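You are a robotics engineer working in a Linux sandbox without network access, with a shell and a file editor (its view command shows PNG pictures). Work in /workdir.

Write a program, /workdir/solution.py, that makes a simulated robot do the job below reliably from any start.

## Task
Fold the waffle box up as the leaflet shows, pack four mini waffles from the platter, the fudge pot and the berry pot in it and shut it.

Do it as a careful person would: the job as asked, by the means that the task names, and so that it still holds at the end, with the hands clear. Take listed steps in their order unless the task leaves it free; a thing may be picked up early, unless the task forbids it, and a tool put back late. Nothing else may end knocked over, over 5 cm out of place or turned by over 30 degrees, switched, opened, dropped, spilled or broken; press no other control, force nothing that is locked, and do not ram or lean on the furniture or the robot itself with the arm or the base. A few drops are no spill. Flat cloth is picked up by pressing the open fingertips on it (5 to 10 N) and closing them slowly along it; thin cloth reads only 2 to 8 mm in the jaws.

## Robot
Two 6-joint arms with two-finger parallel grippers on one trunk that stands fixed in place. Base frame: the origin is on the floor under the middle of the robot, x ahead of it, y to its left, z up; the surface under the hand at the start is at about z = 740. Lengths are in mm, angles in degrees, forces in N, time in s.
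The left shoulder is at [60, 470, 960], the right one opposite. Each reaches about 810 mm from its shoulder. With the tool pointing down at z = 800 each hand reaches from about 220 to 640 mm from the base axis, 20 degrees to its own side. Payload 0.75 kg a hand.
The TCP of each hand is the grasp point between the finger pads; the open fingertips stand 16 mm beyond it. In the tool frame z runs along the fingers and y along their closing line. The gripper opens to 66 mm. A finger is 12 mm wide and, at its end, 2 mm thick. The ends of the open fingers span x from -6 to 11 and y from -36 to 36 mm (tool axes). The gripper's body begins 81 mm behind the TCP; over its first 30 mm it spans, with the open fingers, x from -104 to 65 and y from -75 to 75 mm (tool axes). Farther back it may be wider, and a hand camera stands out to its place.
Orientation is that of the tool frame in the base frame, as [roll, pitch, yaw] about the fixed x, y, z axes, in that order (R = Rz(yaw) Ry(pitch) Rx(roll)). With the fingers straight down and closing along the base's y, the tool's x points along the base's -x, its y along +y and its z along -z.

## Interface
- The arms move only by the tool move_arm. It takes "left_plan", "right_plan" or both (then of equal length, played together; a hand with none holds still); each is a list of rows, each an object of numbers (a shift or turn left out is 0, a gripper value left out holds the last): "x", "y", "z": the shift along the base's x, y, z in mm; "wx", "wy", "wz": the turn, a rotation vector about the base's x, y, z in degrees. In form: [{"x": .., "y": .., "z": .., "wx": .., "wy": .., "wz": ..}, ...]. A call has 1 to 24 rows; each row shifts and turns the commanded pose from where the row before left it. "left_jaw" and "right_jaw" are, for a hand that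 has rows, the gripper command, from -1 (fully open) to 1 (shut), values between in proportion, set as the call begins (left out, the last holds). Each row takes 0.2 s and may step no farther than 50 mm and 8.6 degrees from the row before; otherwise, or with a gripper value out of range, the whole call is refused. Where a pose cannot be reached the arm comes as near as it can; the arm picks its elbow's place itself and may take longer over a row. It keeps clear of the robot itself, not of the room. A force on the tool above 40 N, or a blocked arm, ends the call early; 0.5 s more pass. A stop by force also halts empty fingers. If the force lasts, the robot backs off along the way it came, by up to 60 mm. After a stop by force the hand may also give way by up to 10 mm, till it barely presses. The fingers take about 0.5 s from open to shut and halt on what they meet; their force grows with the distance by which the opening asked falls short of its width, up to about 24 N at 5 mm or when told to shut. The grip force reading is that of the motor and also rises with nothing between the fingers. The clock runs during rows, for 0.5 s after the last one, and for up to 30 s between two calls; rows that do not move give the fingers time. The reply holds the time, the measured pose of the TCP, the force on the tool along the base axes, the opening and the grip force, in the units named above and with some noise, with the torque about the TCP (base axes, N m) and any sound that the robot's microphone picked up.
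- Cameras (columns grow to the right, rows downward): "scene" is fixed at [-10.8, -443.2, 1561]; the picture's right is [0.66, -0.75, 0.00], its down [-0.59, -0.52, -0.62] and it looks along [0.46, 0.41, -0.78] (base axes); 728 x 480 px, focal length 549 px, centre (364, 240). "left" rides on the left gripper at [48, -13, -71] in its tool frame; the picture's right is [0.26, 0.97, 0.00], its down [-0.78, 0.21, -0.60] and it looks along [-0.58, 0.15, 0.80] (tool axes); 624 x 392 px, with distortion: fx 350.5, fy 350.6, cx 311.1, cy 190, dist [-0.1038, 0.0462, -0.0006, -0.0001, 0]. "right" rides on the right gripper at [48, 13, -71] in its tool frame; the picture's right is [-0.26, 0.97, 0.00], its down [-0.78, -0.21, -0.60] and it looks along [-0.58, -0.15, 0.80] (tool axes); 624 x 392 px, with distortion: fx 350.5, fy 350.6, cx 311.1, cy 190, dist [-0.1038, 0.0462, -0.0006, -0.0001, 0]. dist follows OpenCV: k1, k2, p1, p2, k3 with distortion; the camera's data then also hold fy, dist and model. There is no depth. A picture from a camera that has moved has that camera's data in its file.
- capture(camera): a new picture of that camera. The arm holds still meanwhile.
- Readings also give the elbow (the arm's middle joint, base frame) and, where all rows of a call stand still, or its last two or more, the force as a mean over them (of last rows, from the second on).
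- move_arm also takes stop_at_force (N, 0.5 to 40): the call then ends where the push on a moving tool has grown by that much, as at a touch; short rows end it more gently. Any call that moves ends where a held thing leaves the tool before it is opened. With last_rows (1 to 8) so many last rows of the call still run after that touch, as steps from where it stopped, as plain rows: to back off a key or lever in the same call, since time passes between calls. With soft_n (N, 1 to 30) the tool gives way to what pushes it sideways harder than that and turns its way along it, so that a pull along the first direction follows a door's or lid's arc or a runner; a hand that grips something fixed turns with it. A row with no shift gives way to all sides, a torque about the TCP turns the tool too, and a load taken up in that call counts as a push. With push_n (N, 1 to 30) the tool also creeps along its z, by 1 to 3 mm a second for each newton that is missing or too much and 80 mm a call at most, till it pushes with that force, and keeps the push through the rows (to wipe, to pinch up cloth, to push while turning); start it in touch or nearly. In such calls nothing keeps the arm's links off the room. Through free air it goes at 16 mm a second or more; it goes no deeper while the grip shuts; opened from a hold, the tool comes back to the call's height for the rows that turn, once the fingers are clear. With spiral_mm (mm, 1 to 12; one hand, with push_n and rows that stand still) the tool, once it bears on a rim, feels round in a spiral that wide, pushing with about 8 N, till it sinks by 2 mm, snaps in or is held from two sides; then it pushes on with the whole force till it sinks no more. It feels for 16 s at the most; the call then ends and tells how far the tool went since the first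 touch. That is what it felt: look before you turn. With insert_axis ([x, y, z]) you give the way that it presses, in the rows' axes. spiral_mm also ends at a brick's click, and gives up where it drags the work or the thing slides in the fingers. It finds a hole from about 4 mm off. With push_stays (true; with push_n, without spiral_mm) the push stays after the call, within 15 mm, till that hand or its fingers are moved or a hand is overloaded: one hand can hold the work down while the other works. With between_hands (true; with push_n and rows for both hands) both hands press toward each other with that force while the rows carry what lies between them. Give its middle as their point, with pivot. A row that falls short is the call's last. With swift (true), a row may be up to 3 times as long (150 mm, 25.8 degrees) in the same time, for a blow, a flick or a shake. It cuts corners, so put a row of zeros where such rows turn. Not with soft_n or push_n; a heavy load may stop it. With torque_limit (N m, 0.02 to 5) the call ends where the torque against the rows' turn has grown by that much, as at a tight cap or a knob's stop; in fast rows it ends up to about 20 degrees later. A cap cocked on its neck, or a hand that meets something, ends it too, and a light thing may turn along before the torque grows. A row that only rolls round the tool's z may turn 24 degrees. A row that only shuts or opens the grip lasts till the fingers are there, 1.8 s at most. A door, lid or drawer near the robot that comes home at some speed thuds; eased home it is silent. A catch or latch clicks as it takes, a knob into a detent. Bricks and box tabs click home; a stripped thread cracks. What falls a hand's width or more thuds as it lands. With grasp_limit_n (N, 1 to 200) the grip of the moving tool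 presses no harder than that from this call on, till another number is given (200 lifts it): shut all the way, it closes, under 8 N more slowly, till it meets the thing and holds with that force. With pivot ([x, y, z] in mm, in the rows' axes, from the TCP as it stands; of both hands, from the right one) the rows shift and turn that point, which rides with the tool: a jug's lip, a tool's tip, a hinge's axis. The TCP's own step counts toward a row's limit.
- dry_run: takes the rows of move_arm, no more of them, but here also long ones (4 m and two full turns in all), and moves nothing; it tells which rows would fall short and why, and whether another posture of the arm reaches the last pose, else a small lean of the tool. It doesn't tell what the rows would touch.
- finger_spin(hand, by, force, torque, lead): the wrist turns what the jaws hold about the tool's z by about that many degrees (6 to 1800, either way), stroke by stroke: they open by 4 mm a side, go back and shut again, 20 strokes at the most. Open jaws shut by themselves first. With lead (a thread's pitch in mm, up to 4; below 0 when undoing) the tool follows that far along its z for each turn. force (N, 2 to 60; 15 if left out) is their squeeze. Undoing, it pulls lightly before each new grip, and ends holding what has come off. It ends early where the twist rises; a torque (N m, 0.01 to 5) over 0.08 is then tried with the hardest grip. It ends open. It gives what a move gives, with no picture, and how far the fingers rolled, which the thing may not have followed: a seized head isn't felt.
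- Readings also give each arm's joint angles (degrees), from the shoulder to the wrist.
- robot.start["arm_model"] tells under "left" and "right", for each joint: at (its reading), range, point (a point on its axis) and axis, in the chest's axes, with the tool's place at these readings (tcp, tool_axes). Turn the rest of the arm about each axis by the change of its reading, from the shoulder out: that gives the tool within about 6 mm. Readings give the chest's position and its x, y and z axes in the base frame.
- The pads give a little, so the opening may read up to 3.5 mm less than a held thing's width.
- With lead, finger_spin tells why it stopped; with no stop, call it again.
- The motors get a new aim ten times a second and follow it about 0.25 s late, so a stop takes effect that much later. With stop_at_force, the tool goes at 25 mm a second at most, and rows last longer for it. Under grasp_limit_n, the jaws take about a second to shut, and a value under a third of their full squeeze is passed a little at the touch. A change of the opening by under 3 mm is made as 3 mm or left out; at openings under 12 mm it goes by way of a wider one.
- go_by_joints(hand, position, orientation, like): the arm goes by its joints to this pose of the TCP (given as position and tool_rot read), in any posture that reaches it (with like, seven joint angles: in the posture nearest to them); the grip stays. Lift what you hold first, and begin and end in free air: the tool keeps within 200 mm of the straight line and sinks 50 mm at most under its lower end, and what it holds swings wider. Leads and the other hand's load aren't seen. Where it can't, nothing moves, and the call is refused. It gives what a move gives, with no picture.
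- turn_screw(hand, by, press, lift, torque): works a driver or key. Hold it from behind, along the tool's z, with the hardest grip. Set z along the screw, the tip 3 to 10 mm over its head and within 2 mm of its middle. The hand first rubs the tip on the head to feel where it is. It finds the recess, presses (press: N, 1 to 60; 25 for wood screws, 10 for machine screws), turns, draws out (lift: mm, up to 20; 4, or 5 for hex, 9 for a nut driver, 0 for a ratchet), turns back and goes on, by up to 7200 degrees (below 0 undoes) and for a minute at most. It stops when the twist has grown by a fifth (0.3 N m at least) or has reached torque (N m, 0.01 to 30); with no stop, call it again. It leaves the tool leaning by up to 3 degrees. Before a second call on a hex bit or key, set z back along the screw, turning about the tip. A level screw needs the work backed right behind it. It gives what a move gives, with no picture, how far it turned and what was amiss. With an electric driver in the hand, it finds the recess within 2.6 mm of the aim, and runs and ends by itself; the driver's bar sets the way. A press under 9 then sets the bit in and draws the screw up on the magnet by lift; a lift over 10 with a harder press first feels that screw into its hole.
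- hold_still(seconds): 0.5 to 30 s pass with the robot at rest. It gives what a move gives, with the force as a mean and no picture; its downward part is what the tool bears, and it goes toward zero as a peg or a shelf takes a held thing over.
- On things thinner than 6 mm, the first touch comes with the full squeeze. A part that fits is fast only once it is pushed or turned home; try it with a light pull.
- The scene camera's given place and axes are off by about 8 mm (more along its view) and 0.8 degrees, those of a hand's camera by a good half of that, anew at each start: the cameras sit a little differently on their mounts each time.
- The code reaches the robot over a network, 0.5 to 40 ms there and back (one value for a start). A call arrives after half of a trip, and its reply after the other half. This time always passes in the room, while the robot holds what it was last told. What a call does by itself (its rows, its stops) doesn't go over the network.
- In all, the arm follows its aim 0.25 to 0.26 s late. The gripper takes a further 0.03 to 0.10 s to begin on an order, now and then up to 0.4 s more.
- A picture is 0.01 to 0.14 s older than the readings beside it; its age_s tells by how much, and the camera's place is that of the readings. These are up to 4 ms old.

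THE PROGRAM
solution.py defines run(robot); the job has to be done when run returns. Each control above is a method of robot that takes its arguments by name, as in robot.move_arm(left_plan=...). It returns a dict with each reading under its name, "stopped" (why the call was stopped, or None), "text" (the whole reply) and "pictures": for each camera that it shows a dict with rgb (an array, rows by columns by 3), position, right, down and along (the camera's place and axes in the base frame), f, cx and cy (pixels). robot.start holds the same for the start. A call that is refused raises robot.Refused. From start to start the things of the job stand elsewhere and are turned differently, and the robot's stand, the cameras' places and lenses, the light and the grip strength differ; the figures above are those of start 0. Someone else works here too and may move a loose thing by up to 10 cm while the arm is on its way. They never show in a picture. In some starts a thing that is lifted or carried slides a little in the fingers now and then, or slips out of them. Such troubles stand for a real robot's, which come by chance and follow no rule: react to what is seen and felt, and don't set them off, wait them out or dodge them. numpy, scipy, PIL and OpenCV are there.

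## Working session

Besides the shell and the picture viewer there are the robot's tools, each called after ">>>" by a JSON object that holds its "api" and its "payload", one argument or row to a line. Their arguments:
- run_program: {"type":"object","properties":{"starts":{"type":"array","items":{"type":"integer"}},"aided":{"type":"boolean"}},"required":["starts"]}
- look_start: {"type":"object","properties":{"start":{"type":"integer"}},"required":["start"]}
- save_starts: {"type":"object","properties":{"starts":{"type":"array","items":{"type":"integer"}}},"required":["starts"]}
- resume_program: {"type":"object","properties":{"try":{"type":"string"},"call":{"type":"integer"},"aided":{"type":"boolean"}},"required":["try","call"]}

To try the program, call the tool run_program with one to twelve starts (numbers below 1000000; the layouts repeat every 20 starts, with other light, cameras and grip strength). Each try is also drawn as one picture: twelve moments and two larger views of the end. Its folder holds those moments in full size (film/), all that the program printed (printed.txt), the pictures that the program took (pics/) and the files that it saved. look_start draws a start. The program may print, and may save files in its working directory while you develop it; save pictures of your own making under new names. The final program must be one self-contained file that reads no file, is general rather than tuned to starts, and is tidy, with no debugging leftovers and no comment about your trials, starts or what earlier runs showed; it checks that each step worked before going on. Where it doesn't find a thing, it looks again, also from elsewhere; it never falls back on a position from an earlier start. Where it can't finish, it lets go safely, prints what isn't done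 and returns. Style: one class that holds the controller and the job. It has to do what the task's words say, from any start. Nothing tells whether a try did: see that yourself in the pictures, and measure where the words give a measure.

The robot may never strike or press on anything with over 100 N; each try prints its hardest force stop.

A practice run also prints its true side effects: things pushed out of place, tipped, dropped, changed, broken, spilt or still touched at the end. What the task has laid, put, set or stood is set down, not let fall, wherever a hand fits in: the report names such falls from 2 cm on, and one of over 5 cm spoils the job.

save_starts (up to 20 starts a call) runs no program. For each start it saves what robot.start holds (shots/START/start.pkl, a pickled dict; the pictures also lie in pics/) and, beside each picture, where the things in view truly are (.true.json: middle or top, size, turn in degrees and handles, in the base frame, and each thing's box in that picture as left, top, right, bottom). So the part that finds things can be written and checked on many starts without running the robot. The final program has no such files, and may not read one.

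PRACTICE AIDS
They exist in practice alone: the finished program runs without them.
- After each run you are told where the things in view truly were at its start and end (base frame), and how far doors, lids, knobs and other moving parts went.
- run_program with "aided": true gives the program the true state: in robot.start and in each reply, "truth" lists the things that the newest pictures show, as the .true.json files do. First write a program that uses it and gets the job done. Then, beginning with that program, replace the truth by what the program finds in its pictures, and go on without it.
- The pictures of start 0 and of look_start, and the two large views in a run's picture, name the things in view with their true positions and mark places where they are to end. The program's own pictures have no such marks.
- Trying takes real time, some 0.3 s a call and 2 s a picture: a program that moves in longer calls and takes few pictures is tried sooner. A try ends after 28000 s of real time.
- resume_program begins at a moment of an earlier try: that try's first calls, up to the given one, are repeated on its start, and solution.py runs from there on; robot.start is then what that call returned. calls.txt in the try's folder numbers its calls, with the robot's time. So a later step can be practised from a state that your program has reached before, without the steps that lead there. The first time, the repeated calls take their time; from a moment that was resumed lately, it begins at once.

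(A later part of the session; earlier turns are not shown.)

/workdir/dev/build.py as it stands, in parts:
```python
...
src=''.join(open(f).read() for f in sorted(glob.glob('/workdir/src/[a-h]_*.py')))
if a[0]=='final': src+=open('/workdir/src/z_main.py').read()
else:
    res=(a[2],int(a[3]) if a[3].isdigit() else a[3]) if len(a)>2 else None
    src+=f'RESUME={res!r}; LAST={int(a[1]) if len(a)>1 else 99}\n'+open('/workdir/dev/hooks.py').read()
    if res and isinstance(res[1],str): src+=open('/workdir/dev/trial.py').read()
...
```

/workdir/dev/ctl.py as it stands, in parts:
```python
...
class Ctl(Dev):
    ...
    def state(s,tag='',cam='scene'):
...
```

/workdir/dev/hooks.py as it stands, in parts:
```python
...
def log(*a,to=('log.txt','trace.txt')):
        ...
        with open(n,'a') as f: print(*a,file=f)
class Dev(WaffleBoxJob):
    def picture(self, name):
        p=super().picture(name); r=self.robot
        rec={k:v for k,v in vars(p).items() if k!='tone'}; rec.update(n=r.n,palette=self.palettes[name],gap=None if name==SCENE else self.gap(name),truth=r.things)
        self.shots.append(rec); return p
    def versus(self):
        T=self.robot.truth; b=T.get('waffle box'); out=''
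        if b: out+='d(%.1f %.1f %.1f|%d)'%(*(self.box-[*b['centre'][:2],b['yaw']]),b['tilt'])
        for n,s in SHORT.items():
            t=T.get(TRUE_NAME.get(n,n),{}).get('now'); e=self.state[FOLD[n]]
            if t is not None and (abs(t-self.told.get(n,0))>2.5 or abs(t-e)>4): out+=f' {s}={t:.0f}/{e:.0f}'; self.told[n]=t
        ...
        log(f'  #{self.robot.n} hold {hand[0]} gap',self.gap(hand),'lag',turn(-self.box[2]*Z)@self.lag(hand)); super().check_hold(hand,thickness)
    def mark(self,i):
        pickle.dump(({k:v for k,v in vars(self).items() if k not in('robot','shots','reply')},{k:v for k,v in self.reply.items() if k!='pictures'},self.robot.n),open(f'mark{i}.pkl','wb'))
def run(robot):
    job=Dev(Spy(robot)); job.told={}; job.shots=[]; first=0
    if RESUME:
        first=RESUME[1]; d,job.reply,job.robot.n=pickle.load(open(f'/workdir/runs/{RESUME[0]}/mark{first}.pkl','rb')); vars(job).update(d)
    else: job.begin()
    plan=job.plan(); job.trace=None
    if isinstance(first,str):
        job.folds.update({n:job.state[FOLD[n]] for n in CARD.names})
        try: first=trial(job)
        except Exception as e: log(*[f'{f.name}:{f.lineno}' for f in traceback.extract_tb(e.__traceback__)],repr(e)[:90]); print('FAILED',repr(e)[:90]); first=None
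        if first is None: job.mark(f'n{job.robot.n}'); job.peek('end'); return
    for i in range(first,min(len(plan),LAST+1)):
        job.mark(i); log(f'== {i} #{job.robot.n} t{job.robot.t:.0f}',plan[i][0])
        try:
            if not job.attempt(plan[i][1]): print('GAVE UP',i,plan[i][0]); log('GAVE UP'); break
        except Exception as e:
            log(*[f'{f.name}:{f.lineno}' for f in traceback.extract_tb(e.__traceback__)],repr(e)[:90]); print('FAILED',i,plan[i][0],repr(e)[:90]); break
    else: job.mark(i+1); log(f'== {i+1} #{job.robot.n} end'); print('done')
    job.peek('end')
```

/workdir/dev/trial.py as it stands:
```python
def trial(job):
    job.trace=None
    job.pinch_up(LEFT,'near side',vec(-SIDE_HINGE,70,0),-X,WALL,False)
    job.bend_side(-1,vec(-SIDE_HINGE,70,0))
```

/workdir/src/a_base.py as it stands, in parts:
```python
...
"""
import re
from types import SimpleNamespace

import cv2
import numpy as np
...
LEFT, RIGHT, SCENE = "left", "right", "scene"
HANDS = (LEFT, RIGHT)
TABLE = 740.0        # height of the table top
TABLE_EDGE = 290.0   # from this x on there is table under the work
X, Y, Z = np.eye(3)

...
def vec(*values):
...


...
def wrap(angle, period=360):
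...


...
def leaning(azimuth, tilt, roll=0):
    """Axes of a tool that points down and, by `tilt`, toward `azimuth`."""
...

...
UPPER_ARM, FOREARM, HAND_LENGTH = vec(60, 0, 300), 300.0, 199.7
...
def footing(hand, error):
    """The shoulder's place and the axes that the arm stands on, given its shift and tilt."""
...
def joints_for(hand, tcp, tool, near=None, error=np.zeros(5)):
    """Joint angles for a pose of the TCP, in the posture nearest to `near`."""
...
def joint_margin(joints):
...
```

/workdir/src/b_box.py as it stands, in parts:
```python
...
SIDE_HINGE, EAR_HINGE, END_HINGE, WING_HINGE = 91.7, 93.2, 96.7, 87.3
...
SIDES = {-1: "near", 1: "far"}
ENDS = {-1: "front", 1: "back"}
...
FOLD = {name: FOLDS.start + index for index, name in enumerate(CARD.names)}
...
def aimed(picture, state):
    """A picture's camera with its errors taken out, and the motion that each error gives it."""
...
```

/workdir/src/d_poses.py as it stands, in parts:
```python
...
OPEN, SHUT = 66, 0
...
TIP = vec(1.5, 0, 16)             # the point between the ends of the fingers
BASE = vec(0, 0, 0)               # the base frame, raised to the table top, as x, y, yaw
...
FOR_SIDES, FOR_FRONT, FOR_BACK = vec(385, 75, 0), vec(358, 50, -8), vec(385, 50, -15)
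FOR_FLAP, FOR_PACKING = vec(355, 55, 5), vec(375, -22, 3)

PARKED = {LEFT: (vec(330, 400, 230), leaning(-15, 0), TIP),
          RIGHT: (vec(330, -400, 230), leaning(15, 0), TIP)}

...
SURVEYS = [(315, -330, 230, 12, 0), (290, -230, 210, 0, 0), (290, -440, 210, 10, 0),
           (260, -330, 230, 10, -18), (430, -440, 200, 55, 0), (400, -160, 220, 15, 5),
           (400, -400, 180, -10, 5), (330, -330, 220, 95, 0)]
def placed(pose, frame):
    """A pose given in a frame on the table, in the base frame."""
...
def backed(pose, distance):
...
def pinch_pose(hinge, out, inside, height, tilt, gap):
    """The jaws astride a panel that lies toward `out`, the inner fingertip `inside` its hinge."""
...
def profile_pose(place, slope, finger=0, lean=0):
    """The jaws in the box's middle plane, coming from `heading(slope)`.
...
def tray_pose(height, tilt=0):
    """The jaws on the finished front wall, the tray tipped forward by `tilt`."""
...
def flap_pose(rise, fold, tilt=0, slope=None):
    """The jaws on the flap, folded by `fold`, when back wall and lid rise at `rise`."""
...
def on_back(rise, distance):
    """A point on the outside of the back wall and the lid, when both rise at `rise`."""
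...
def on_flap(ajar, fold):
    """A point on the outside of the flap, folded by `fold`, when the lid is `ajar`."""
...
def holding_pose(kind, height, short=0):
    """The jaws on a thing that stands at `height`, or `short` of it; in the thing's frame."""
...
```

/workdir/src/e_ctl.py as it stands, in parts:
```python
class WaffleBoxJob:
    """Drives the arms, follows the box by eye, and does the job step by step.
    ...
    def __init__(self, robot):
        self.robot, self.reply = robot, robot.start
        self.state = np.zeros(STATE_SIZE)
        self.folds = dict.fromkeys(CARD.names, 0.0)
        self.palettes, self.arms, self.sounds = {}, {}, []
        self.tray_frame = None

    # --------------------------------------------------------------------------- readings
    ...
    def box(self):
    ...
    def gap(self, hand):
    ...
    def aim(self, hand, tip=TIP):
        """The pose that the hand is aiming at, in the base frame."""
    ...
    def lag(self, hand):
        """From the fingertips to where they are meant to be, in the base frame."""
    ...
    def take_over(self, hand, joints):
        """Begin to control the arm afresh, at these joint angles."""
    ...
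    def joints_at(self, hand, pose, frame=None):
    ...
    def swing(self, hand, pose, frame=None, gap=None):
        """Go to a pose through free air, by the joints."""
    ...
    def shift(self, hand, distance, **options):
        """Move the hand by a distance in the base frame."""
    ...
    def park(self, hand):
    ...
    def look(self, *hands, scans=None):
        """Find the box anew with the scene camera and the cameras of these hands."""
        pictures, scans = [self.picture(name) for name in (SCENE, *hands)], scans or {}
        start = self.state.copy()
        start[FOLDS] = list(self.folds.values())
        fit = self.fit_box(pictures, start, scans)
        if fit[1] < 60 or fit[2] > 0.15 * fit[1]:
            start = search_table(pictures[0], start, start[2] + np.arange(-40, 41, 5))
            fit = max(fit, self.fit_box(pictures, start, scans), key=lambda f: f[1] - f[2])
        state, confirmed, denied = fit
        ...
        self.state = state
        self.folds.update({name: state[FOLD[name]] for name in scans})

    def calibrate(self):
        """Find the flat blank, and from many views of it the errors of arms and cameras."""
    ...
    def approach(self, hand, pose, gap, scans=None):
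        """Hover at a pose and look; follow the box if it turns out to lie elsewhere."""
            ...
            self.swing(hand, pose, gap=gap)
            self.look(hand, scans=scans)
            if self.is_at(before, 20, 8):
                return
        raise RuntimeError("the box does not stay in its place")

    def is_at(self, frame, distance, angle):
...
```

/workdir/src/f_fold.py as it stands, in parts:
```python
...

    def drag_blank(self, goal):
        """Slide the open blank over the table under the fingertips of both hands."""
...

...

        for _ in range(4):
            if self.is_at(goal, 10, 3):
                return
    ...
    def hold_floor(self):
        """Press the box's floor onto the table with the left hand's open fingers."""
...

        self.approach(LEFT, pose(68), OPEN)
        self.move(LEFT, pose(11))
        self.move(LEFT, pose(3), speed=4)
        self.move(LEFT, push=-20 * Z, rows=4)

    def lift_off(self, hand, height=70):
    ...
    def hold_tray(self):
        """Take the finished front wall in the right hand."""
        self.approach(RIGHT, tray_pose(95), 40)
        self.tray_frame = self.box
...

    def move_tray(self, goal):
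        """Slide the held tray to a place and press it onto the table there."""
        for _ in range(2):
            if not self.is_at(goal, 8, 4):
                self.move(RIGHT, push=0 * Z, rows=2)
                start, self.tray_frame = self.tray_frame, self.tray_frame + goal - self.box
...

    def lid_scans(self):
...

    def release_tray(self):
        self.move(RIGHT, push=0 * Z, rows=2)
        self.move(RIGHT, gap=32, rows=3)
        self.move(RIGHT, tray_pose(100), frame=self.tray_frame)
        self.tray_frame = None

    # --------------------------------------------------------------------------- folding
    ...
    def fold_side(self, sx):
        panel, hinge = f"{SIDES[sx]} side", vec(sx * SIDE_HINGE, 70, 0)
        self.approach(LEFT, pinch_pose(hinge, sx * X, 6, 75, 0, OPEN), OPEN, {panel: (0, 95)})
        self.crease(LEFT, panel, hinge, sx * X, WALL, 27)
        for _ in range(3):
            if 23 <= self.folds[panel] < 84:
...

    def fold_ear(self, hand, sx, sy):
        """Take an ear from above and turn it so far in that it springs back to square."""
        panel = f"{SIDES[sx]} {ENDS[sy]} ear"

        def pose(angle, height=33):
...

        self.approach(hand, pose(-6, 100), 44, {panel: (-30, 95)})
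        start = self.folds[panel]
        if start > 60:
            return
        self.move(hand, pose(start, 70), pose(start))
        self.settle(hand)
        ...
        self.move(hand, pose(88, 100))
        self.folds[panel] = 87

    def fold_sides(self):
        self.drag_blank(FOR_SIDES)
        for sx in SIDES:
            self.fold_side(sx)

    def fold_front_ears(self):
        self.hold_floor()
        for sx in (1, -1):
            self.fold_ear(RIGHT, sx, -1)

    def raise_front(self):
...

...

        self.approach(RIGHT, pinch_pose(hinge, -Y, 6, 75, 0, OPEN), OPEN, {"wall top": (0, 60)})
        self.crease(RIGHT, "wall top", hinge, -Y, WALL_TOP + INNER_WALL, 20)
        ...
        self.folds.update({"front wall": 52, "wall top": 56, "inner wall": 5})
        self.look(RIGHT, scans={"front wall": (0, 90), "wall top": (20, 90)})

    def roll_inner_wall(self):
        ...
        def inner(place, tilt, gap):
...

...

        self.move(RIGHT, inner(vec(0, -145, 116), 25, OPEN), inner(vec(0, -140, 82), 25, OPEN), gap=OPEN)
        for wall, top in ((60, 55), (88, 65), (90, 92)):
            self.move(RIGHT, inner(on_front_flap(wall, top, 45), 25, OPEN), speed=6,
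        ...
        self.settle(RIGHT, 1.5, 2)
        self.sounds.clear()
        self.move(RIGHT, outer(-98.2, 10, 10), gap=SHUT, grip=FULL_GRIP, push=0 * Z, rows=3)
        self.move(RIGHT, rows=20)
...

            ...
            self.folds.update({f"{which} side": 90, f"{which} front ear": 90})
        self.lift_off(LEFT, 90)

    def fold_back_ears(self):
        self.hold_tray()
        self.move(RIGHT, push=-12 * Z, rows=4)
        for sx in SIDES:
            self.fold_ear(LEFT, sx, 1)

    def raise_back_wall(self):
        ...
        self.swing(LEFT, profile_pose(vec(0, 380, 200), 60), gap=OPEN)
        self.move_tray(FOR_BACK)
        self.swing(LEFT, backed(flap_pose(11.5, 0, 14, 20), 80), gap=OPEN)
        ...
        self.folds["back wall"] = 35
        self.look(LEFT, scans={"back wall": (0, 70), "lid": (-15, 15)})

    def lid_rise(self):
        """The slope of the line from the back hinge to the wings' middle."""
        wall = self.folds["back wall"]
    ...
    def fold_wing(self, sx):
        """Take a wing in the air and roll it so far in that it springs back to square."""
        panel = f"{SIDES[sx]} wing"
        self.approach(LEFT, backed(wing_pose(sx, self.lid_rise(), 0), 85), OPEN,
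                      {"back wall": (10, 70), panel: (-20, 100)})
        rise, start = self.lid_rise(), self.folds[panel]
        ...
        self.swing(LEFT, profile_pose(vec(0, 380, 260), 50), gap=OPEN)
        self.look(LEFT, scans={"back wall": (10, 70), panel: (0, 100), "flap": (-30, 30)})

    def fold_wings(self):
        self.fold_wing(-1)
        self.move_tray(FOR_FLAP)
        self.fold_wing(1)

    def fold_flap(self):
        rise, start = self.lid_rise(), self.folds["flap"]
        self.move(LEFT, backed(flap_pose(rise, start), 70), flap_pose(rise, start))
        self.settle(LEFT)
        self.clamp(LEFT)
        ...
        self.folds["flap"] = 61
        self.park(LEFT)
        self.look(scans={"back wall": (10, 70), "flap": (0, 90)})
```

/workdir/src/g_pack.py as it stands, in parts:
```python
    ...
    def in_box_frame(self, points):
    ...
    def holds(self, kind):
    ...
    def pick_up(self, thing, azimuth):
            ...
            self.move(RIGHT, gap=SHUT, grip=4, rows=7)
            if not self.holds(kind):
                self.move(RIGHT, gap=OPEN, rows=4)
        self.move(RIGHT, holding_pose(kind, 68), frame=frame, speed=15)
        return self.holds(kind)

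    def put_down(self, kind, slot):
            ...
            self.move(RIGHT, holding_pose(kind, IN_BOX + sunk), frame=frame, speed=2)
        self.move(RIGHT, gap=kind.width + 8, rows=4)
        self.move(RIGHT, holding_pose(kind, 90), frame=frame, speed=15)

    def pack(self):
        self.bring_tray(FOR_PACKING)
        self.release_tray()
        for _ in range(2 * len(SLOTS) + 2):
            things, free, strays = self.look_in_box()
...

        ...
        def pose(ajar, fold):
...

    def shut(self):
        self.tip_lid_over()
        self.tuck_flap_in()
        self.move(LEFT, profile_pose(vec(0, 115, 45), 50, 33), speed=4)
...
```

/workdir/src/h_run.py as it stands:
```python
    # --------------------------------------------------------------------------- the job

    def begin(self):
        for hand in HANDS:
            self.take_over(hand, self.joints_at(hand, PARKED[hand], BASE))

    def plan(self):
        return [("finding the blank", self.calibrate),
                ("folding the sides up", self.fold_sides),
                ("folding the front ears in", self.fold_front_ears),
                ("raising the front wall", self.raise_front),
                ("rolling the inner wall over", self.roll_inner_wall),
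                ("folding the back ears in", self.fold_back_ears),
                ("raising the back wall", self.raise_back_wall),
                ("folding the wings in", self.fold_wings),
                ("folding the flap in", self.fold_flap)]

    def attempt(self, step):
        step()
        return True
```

```bash
cd /workdir && python3 - <<'EOF'
def sub(p,*pairs):
    s=open(p).read()
    for a,b in pairs:
        assert s.count(a)==1,(a,s.count(a))
        s=s.replace(a,b)
    open(p,'w').write(s)
sub('src/e_ctl.py',
("        self.tray_frame = None\n","        self.floor_held, self.tray_frame, self.laden = False, None, False\n"),
("        self.folds.update({name: state[FOLD[name]] for name in scans})\n","        self.folds.update({name: state[FOLD[name]] for name in scans})\n        return aimed(pictures[-1], state)\n"),
("""            self.look(hand, scans=scans)
            if self.is_at(before, 20, 8):
                return
""","""            camera = self.look(hand, scans=scans)
            if self.is_at(before, 20, 8):
                return camera
"""))
sub('src/f_fold.py',
("def drag_blank(self, goal):","def drag_blank(self, goal, slack=1):"),
("if self.is_at(goal, 10, 3):","if self.is_at(goal, 10 * slack, 3 * slack):"),
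("""        self.approach(LEFT, pose(68), OPEN)
        self.move(LEFT, pose(11))
        self.move(LEFT, pose(3), speed=4)
        self.move(LEFT, push=-20 * Z, rows=4)
""","""        if self.floor_held:
            return
        if self.folds["front wall"] < 10:
            self.drag_blank(FOR_FRONT, 2)
        self.approach(LEFT, pose(68), OPEN)
        self.move(LEFT, pose(11))
        self.move(LEFT, pose(3), speed=4)
        self.move(LEFT, push=-20 * Z, rows=4)
        self.floor_held = True
"""),
("self.approach(RIGHT, tray_pose(95), 40)","self.approach(RIGHT, tray_pose(95), 40, self.lid_scans())"),
('''    def move_tray(self, goal):
        """Slide the held tray to a place and press it onto the table there."""
        for _ in range(2):
            if not self.is_at(goal, 8, 4):
''','''    def bring_tray(self, goal, slack=1):
        """Slide the tray to a place by its front wall and press it onto the table there."""
        if self.tray_frame is None:
            self.hold_tray()
        for _ in range(2):
            if not self.is_at(goal, 8 * slack, 4 * slack):
'''),
('''    def release_tray(self):
        self.move(RIGHT, push=0 * Z, rows=2)
        self.move(RIGHT, gap=32, rows=3)
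        self.move(RIGHT, tray_pose(100), frame=self.tray_frame)
        self.tray_frame = None
''','''    def leave_tray_at(self, goal):
        if self.tray_frame is not None or not self.is_at(goal, 25, 10):
            self.bring_tray(goal)
            self.move(RIGHT, push=0 * Z, rows=2)
            self.move(RIGHT, gap=32, rows=3)
            self.move(RIGHT, tray_pose(100), frame=self.tray_frame)
            self.tray_frame = None
'''),
("""vec(sx * SIDE_HINGE, 70, 0)
        self.approach""","""vec(sx * SIDE_HINGE, 70, 0)
        if self.folds[panel] < 45:
            self.drag_blank(FOR_SIDES, 1 if sx < 0 else 3)
        self.approach"""),
("""        self.approach(hand, pose(-6, 100), 44, {panel: (-30, 95)})
        start = self.folds[panel]
        if start > 60:
            return
""","""        if hand == RIGHT:
            self.hold_floor()
        else:
            self.bring_tray(FOR_FRONT, 3)
        self.approach(hand, pose(max(-6, self.folds[panel]), 100), 44, {panel: (-30, 100)})
        start = self.folds[panel]
"""),
("def fold_ear(self, hand, sx, sy):","def fold_ear(self, sx, sy):"),
("""        panel = f"{SIDES[sx]} {ENDS[sy]} ear"
""","""        panel, hand = f"{SIDES[sx]} {ENDS[sy]} ear", LEFT if sy > 0 else RIGHT
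"""),
("""        self.folds[panel] = 87

    def fold_sides(self):
        self.drag_blank(FOR_SIDES)
        for sx in SIDES:
            self.fold_side(sx)

    def fold_front_ears(self):
        self.hold_floor()
        for sx in (1, -1):
            self.fold_ear(RIGHT, sx, -1)
""","""        self.move(hand, gap=44)
        self.folds[panel] = 87
        self.look(hand, scans={panel: (-30, 100)})
        if self.folds[panel] < 76:
            raise RuntimeError(f"the {panel} springs back too far")
"""),
("""        self.approach(RIGHT, pinch_pose(hinge, -Y, 6, 75, 0, OPEN)""","""        self.hold_floor()
        self.approach(RIGHT, pinch_pose(hinge, -Y, 6, 75, 0, OPEN)"""),
("""        self.look(RIGHT, scans={"front wall": (0, 90), "wall top": (20, 90)})
""","""        self.look(RIGHT, scans=FRONT_SCANS)
        if self.folds["front wall"] < 35:
            raise RuntimeError("the front wall does not stay up")
"""),
("""        self.move(RIGHT, inner(vec(0, -145, 116), 25, OPEN), inner(vec(0, -140, 82), 25, OPEN), gap=OPEN)
""","""        self.hold_floor()
        self.swing(RIGHT, inner(vec(0, -145, 116), 25, OPEN), gap=OPEN)
        self.move(RIGHT, inner(vec(0, -140, 82), 25, OPEN))
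"""),
("        self.sounds.clear()\n",""),
("""        self.lift_off(LEFT, 90)

    def fold_back_ears(self):
        self.hold_tray()
        self.move(RIGHT, push=-12 * Z, rows=4)
        for sx in SIDES:
            self.fold_ear(LEFT, sx, 1)
""","""        self.lift_off(LEFT, 90)
        self.floor_held = False
"""),
("self.move_tray(FOR_BACK)","self.bring_tray(FOR_BACK)"),
("""        self.look(LEFT, scans={"back wall": (0, 70), "lid": (-15, 15)})
""","""        self.look(LEFT, scans={"back wall": (0, 70), "lid": (-15, 15)})
        if self.lid_rise() < 22:
            raise RuntimeError("the back wall does not stay up")
"""),
("""        panel = f"{SIDES[sx]} wing"
""","""        panel = f"{SIDES[sx]} wing"
        self.bring_tray(FOR_FLAP if sx > 0 else FOR_BACK)
"""),
("""panel: (0, 100), "flap": (-30, 30)})

    def fold_wings(self):
        self.fold_wing(-1)
        self.move_tray(FOR_FLAP)
        self.fold_wing(1)
""","""panel: (0, 100), "flap": (-30, 30)})
        if self.folds[panel] < 83:
            raise RuntimeError(f"the {panel} springs back too far")
"""),
("""        rise, start = self.lid_rise(), self.folds["flap"]
        self.move(LEFT, backed(flap_pose(rise, start), 70), flap_pose(rise, start))
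""","""        self.bring_tray(FOR_FLAP)
        rise, start = self.lid_rise(), self.folds["flap"]
        self.swing(LEFT, backed(flap_pose(rise, start), 70), gap=OPEN)
        self.move(LEFT, flap_pose(rise, start))
"""),
("""        self.park(LEFT)
        self.look(scans={"back wall": (10, 70), "flap": (0, 90)})
""","""        self.look(LEFT, scans={"back wall": (10, 70), "flap": (0, 90)})
        self.park(LEFT)
        if self.folds["flap"] < 45:
            raise RuntimeError("the flap springs back too far")
"""))
sub('src/d_poses.py',("\nPARKED =",'\nFRONT_SCANS = {"front wall": (0, 92), "wall top": (0, 95)}\n\nPARKED ='))
sub('src/g_pack.py',
("""        self.bring_tray(FOR_PACKING)
        self.release_tray()
""","""        self.leave_tray_at(FOR_PACKING)
"""),
("""    def shut(self):
""","""    def shut(self):
        self.leave_tray_at(FOR_PACKING)
"""),
("""            if not self.holds(kind):
                self.move(RIGHT, gap=OPEN, rows=4)
""","""            self.laden = self.holds(kind)
            if not self.laden:
                self.move(RIGHT, gap=OPEN, rows=4)
"""),
("""speed=15)
        return self.holds(kind)""","""speed=15)
        self.laden = self.holds(kind)
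        return self.laden"""),
("""        self.move(RIGHT, gap=kind.width + 8, rows=4)
""","""        self.move(RIGHT, gap=kind.width + 8, rows=4)
        self.laden = False
"""))
open('src/h_run.py','w').write('''    # --------------------------------------------------------------------------- the job

    def set_load_down(self):
        while self.laden and self.lag(RIGHT)[2] > -3 and self.aim(RIGHT)[0][2] > TABLE + 12:
            self.shift(RIGHT, -3 * Z)

    def let_go(self):
        """Free the hands, the one that holds the box last, and take them out of the way."""
        moves = [lambda hand: self.move(hand, push=0 * Z, rows=2),
                 lambda hand: self.move(hand, gap=min(OPEN, max(25, self.gap(hand) + 14)), rows=4),
                 lambda hand: self.shift(hand, -70 * self.aim(hand)[1][:, 2], speed=10),
                 lambda hand: self.shift(hand, max(0, TABLE + 200 - self.aim(hand)[0][2]) * Z),
                 self.park]
        with suppress(RuntimeError):
            self.set_load_down()
        for hand in (RIGHT, LEFT) if self.tray_frame is None else (LEFT, RIGHT):
            for move in moves:
                with suppress(RuntimeError):
                    move(hand)
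        self.floor_held, self.tray_frame, self.laden = False, None, False

    def plan(self):
        """The leaflet's steps: what each is called, what does it, and the folds that it moves."""
        lid = {"back wall": (0, 92), "lid": (-15, 96)}
        plan = [("find the blank", self.calibrate, None)]
        for sx, which in SIDES.items():
            plan.append((f"fold the {which} side up", partial(self.fold_side, sx),
                         {f"{which} side": (0, 100)}))
        for sx in (1, -1):
            plan.append((f"fold the {SIDES[sx]} front ear in", partial(self.fold_ear, sx, -1),
                         {f"{SIDES[sx]} front ear": (-30, 100)}))
        plan += [("raise the front wall", self.raise_front, FRONT_SCANS),
                 ("roll the inner wall over", self.roll_inner_wall,
                  {**FRONT_SCANS, "inner wall": (-10, 130)})]
        for sx, which in SIDES.items():
            plan.append((f"fold the {which} back ear in", partial(self.fold_ear, sx, 1),
                         {f"{which} back ear": (-30, 100)}))
        plan.append(("raise the back wall", self.raise_back_wall, lid))
        for sx, which in SIDES.items():
            plan.append((f"fold the {which} wing in", partial(self.fold_wing, sx),
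                         {**lid, f"{which} wing": (-20, 100)}))
        return plan + [("fold the flap in", self.fold_flap, {**lid, "flap": (-30, 90)}),
                       ("pack the waffles and the pots", self.pack, lid),
                       ("shut the box", self.shut, lid)]

    def attempt(self, name, step, scans):
        for count in range(TRIES):
            try:
                if count and scans:
                    self.look(scans=scans)
                step()
                return True
            except RuntimeError as trouble:
                print(f"While trying to {name}: {trouble}.")
                self.let_go()
        return False

    def begin(self):
        for hand in HANDS:
            self.take_over(hand, self.joints_at(hand, PARKED[hand], BASE))

    def run(self):
        self.begin()
        plan = self.plan()
        while plan and self.attempt(*plan[0]):
            plan.pop(0)
        if plan:
            print("Not done: " + "; ".join(name for name, _, _ in plan) + ".")
        else:
            for hand in HANDS:
                self.park(hand)
            print("The box is folded, packed and shut.")
''')
open('src/z_main.py','w').write('''

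def run(robot):
    WaffleBoxJob(robot).run()
''')
sub('src/a_base.py',("import re\nfrom types","import re\nfrom contextlib import suppress\nfrom functools import partial\nfrom types"),
("X, Y, Z = np.eye(3)","TRIES = 4            # for each step of the job\nX, Y, Z = np.eye(3)"))
sub('dev/hooks.py',
("if not job.attempt(plan[i][1]):","if not job.attempt(plan[i][0],job.logged(plan[i][1]),plan[i][2]):"),
("    def mark(self,i):","""    def logged(self,step):
        def f():
            try: step()
            except RuntimeError as e: log('ERR',*[f'{f.name}:{f.lineno}' for f in traceback.extract_tb(e.__traceback__)[1:]],str(e)[:90]); raise
        return f
    def goods_truth(self):
        return ' '.join(t['name'][0]+'(%.0f %.0f %.0f|%.0f %d)'%(*self.in_box_frame(vec(*t['centre'][:2])+self.gauge),t['centre'][2]-740,wrap(t['yaw']-self.box[2],90),t['tilt']) for t in self.robot.things if 'mini' in t['name'] or 'pot' in t['name'])
    def say(self,things): return ' '.join(t.kind.name[0]+'(%.0f %.0f|%.0f)'%(*self.in_box_frame(t.frame),wrap(t.frame[2]-self.box[2],90)) for t in things)
    def look_in_box(self):
        r=super().look_in_box(); b=self.robot.truth.get('waffle box')
        if b: self.gauge=self.box[:2]-b['centre'][:2]
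        log('    in box',self.say(r[0]),'free',len(r[1]),'strays',len(r[2])); log('      true',self.goods_truth()); return r
    def seek(self,kind):
        r=super().seek(kind); log(f'    #{self.robot.n} seek',self.say(r)); log('      true',self.goods_truth(),to=['trace.txt']); return r
    def pick_up(self,thing,az):
        r=super().pick_up(thing,az); log(f'    #{self.robot.n} pick',self.say([thing]),'az %.0f'%az,'h',thing.height,r,self.gap(RIGHT)); return r
    def put_down(self,kind,slot):
        super().put_down(kind,slot); log(f'    #{self.robot.n} put',slot[:2],'held at',self.goods_truth(),to=['trace.txt'])
    def mark(self,i):"""),
("        self.shots.append(rec); return p","        self.shots.append(rec)\n        with open('shots.pkl','ab') as f: pickle.dump(dict(rec,state=self.state,by=traceback.extract_stack()[-2].name),f)\n        return p"),
("class Dev(WaffleBoxJob):\n","class Dev(WaffleBoxJob):\n    gauge=np.zeros(2)\n"))
EOF
cat > dev/rc.py <<'EOF'
# reach check of the packing and closing poses
from off import *
def marg(hand,pose,frame):
    place,axes,tip=placed(pose,frame)
    try: j=joints_for(hand,place-axes@tip,axes)
    except RuntimeError: return 'X'
    w=place-axes@tip-HAND_LENGTH*axes[:,2]-footing(hand,np.zeros(5))[0]
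    return '%d/%d/%d'%(joint_margin(j),606-np.linalg.norm(w),j[4])
F=FOR_PACKING
for kind,slot in SLOTS:
    fr=vec(*placed((slot,np.eye(3),TIP),F)[0][:2],F[2]); print(slot,[marg(RIGHT,holding_pose(kind,z),fr) for z in (3,68,90)])
print('box view',marg(RIGHT,(vec(-10,-95,200),leaning(85,0),TIP),F))
print([marg(RIGHT,(vec(x,y,z),leaning(a,t),TIP),BASE) for x,y,z,a,t in SURVEYS])
for xy in ((341,-221),(341,-368),(613,-221),(613,-368),(660,-180),(300,-450)): print(xy,[marg(RIGHT,holding_pose(POT,z,s),vec(*xy,10)) for z,s in ((130,35),(63,35),(8,0))])
print('right',[marg(RIGHT,profile_pose(vec(0,y,z),s),F) for y,z,s in ((-150,130,125),(-122,25,140),(-100,25,140),(-170,130,125),(-53,54,90),(-53,114,90),(-190,130,115))])
print('right',[marg(RIGHT,profile_pose(on_flap(a,f),135-a,-20),F) for a,f in ((25,70),(20,108),(9,108))])
print('left',[marg(LEFT,profile_pose(p,s,f),F) for p,s,f in [(vec(0,380,230),50,-33),(vec(0,350,105),15,-33),(on_back(30,200),15,-33)]+[(on_back(r,d),s,-33) for r,d,s in ((47,175,20),(55,160,22),(75,130,28),(90,105,28))]+[(vec(0,114,38),28,33),(vec(0,98,35),28,33),(vec(0,98,35),50,33),(vec(0,190,130),50,33)]])
EOF
cd dev && python3 rc.py; cd .. && python3 dev/build.py dev
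```

```text
[55.5 36.   0. ] ['8/27/64', '13/23/71', '15/20/75']
[ 55.5 -30.    0. ] ['21/79/51', '27/75/59', '28/71/61']
[-55.5  36.    0. ] ['22/85/53', '28/81/61', '30/77/64']
[-55.5 -30.    0. ] ['31/143/43', '38/138/51', '40/135/55']
[ 0. 36.  0.] ['17/58/58', '23/53/65', '24/50/68']
[  0. -30.   0.] ['27/113/47', '34/108/55', '36/104/58']
box view 46/96/79
['51/236/74', '54/214/71', '48/294/71', '36/231/89', '54/185/71', '50/111/75', '63/231/60', '53/232/72']
(341, -221) ['53/272/45', '48/293/32', '49/273/24']
(341, -368) ['36/352/41', '30/381/23', '34/358/11']
(613, -221) ['32/66/62', '28/79/53', '15/50/53']
(613, -368) ['42/111/55', '36/126/45', '25/95/43']
(660, -180) ['13/7/79', '12/19/68', 'X']
(300, -450) ['26/400/44', '19/437/23', '23/416/6']
right ['54/221/45', '33/233/44', '33/224/43', '55/229/46', '29/95/62', '34/86/70', '56/220/48']
right ['44/146/50', '43/158/44', '41/190/36']
left ['52/275/71', '32/296/77', '31/299/74', '40/301/66', '42/294/62', '43/268/51', '37/248/49', '35/238/48', '33/228/46', '37/191/29', '58/238/40']
1702 lines
```

```bash
cd /workdir && sed -i 's/vec(375, -22, 3)/vec(370, -30, 3)/' src/d_poses.py && python3 dev/build.py dev
```

```text
1702 lines
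```

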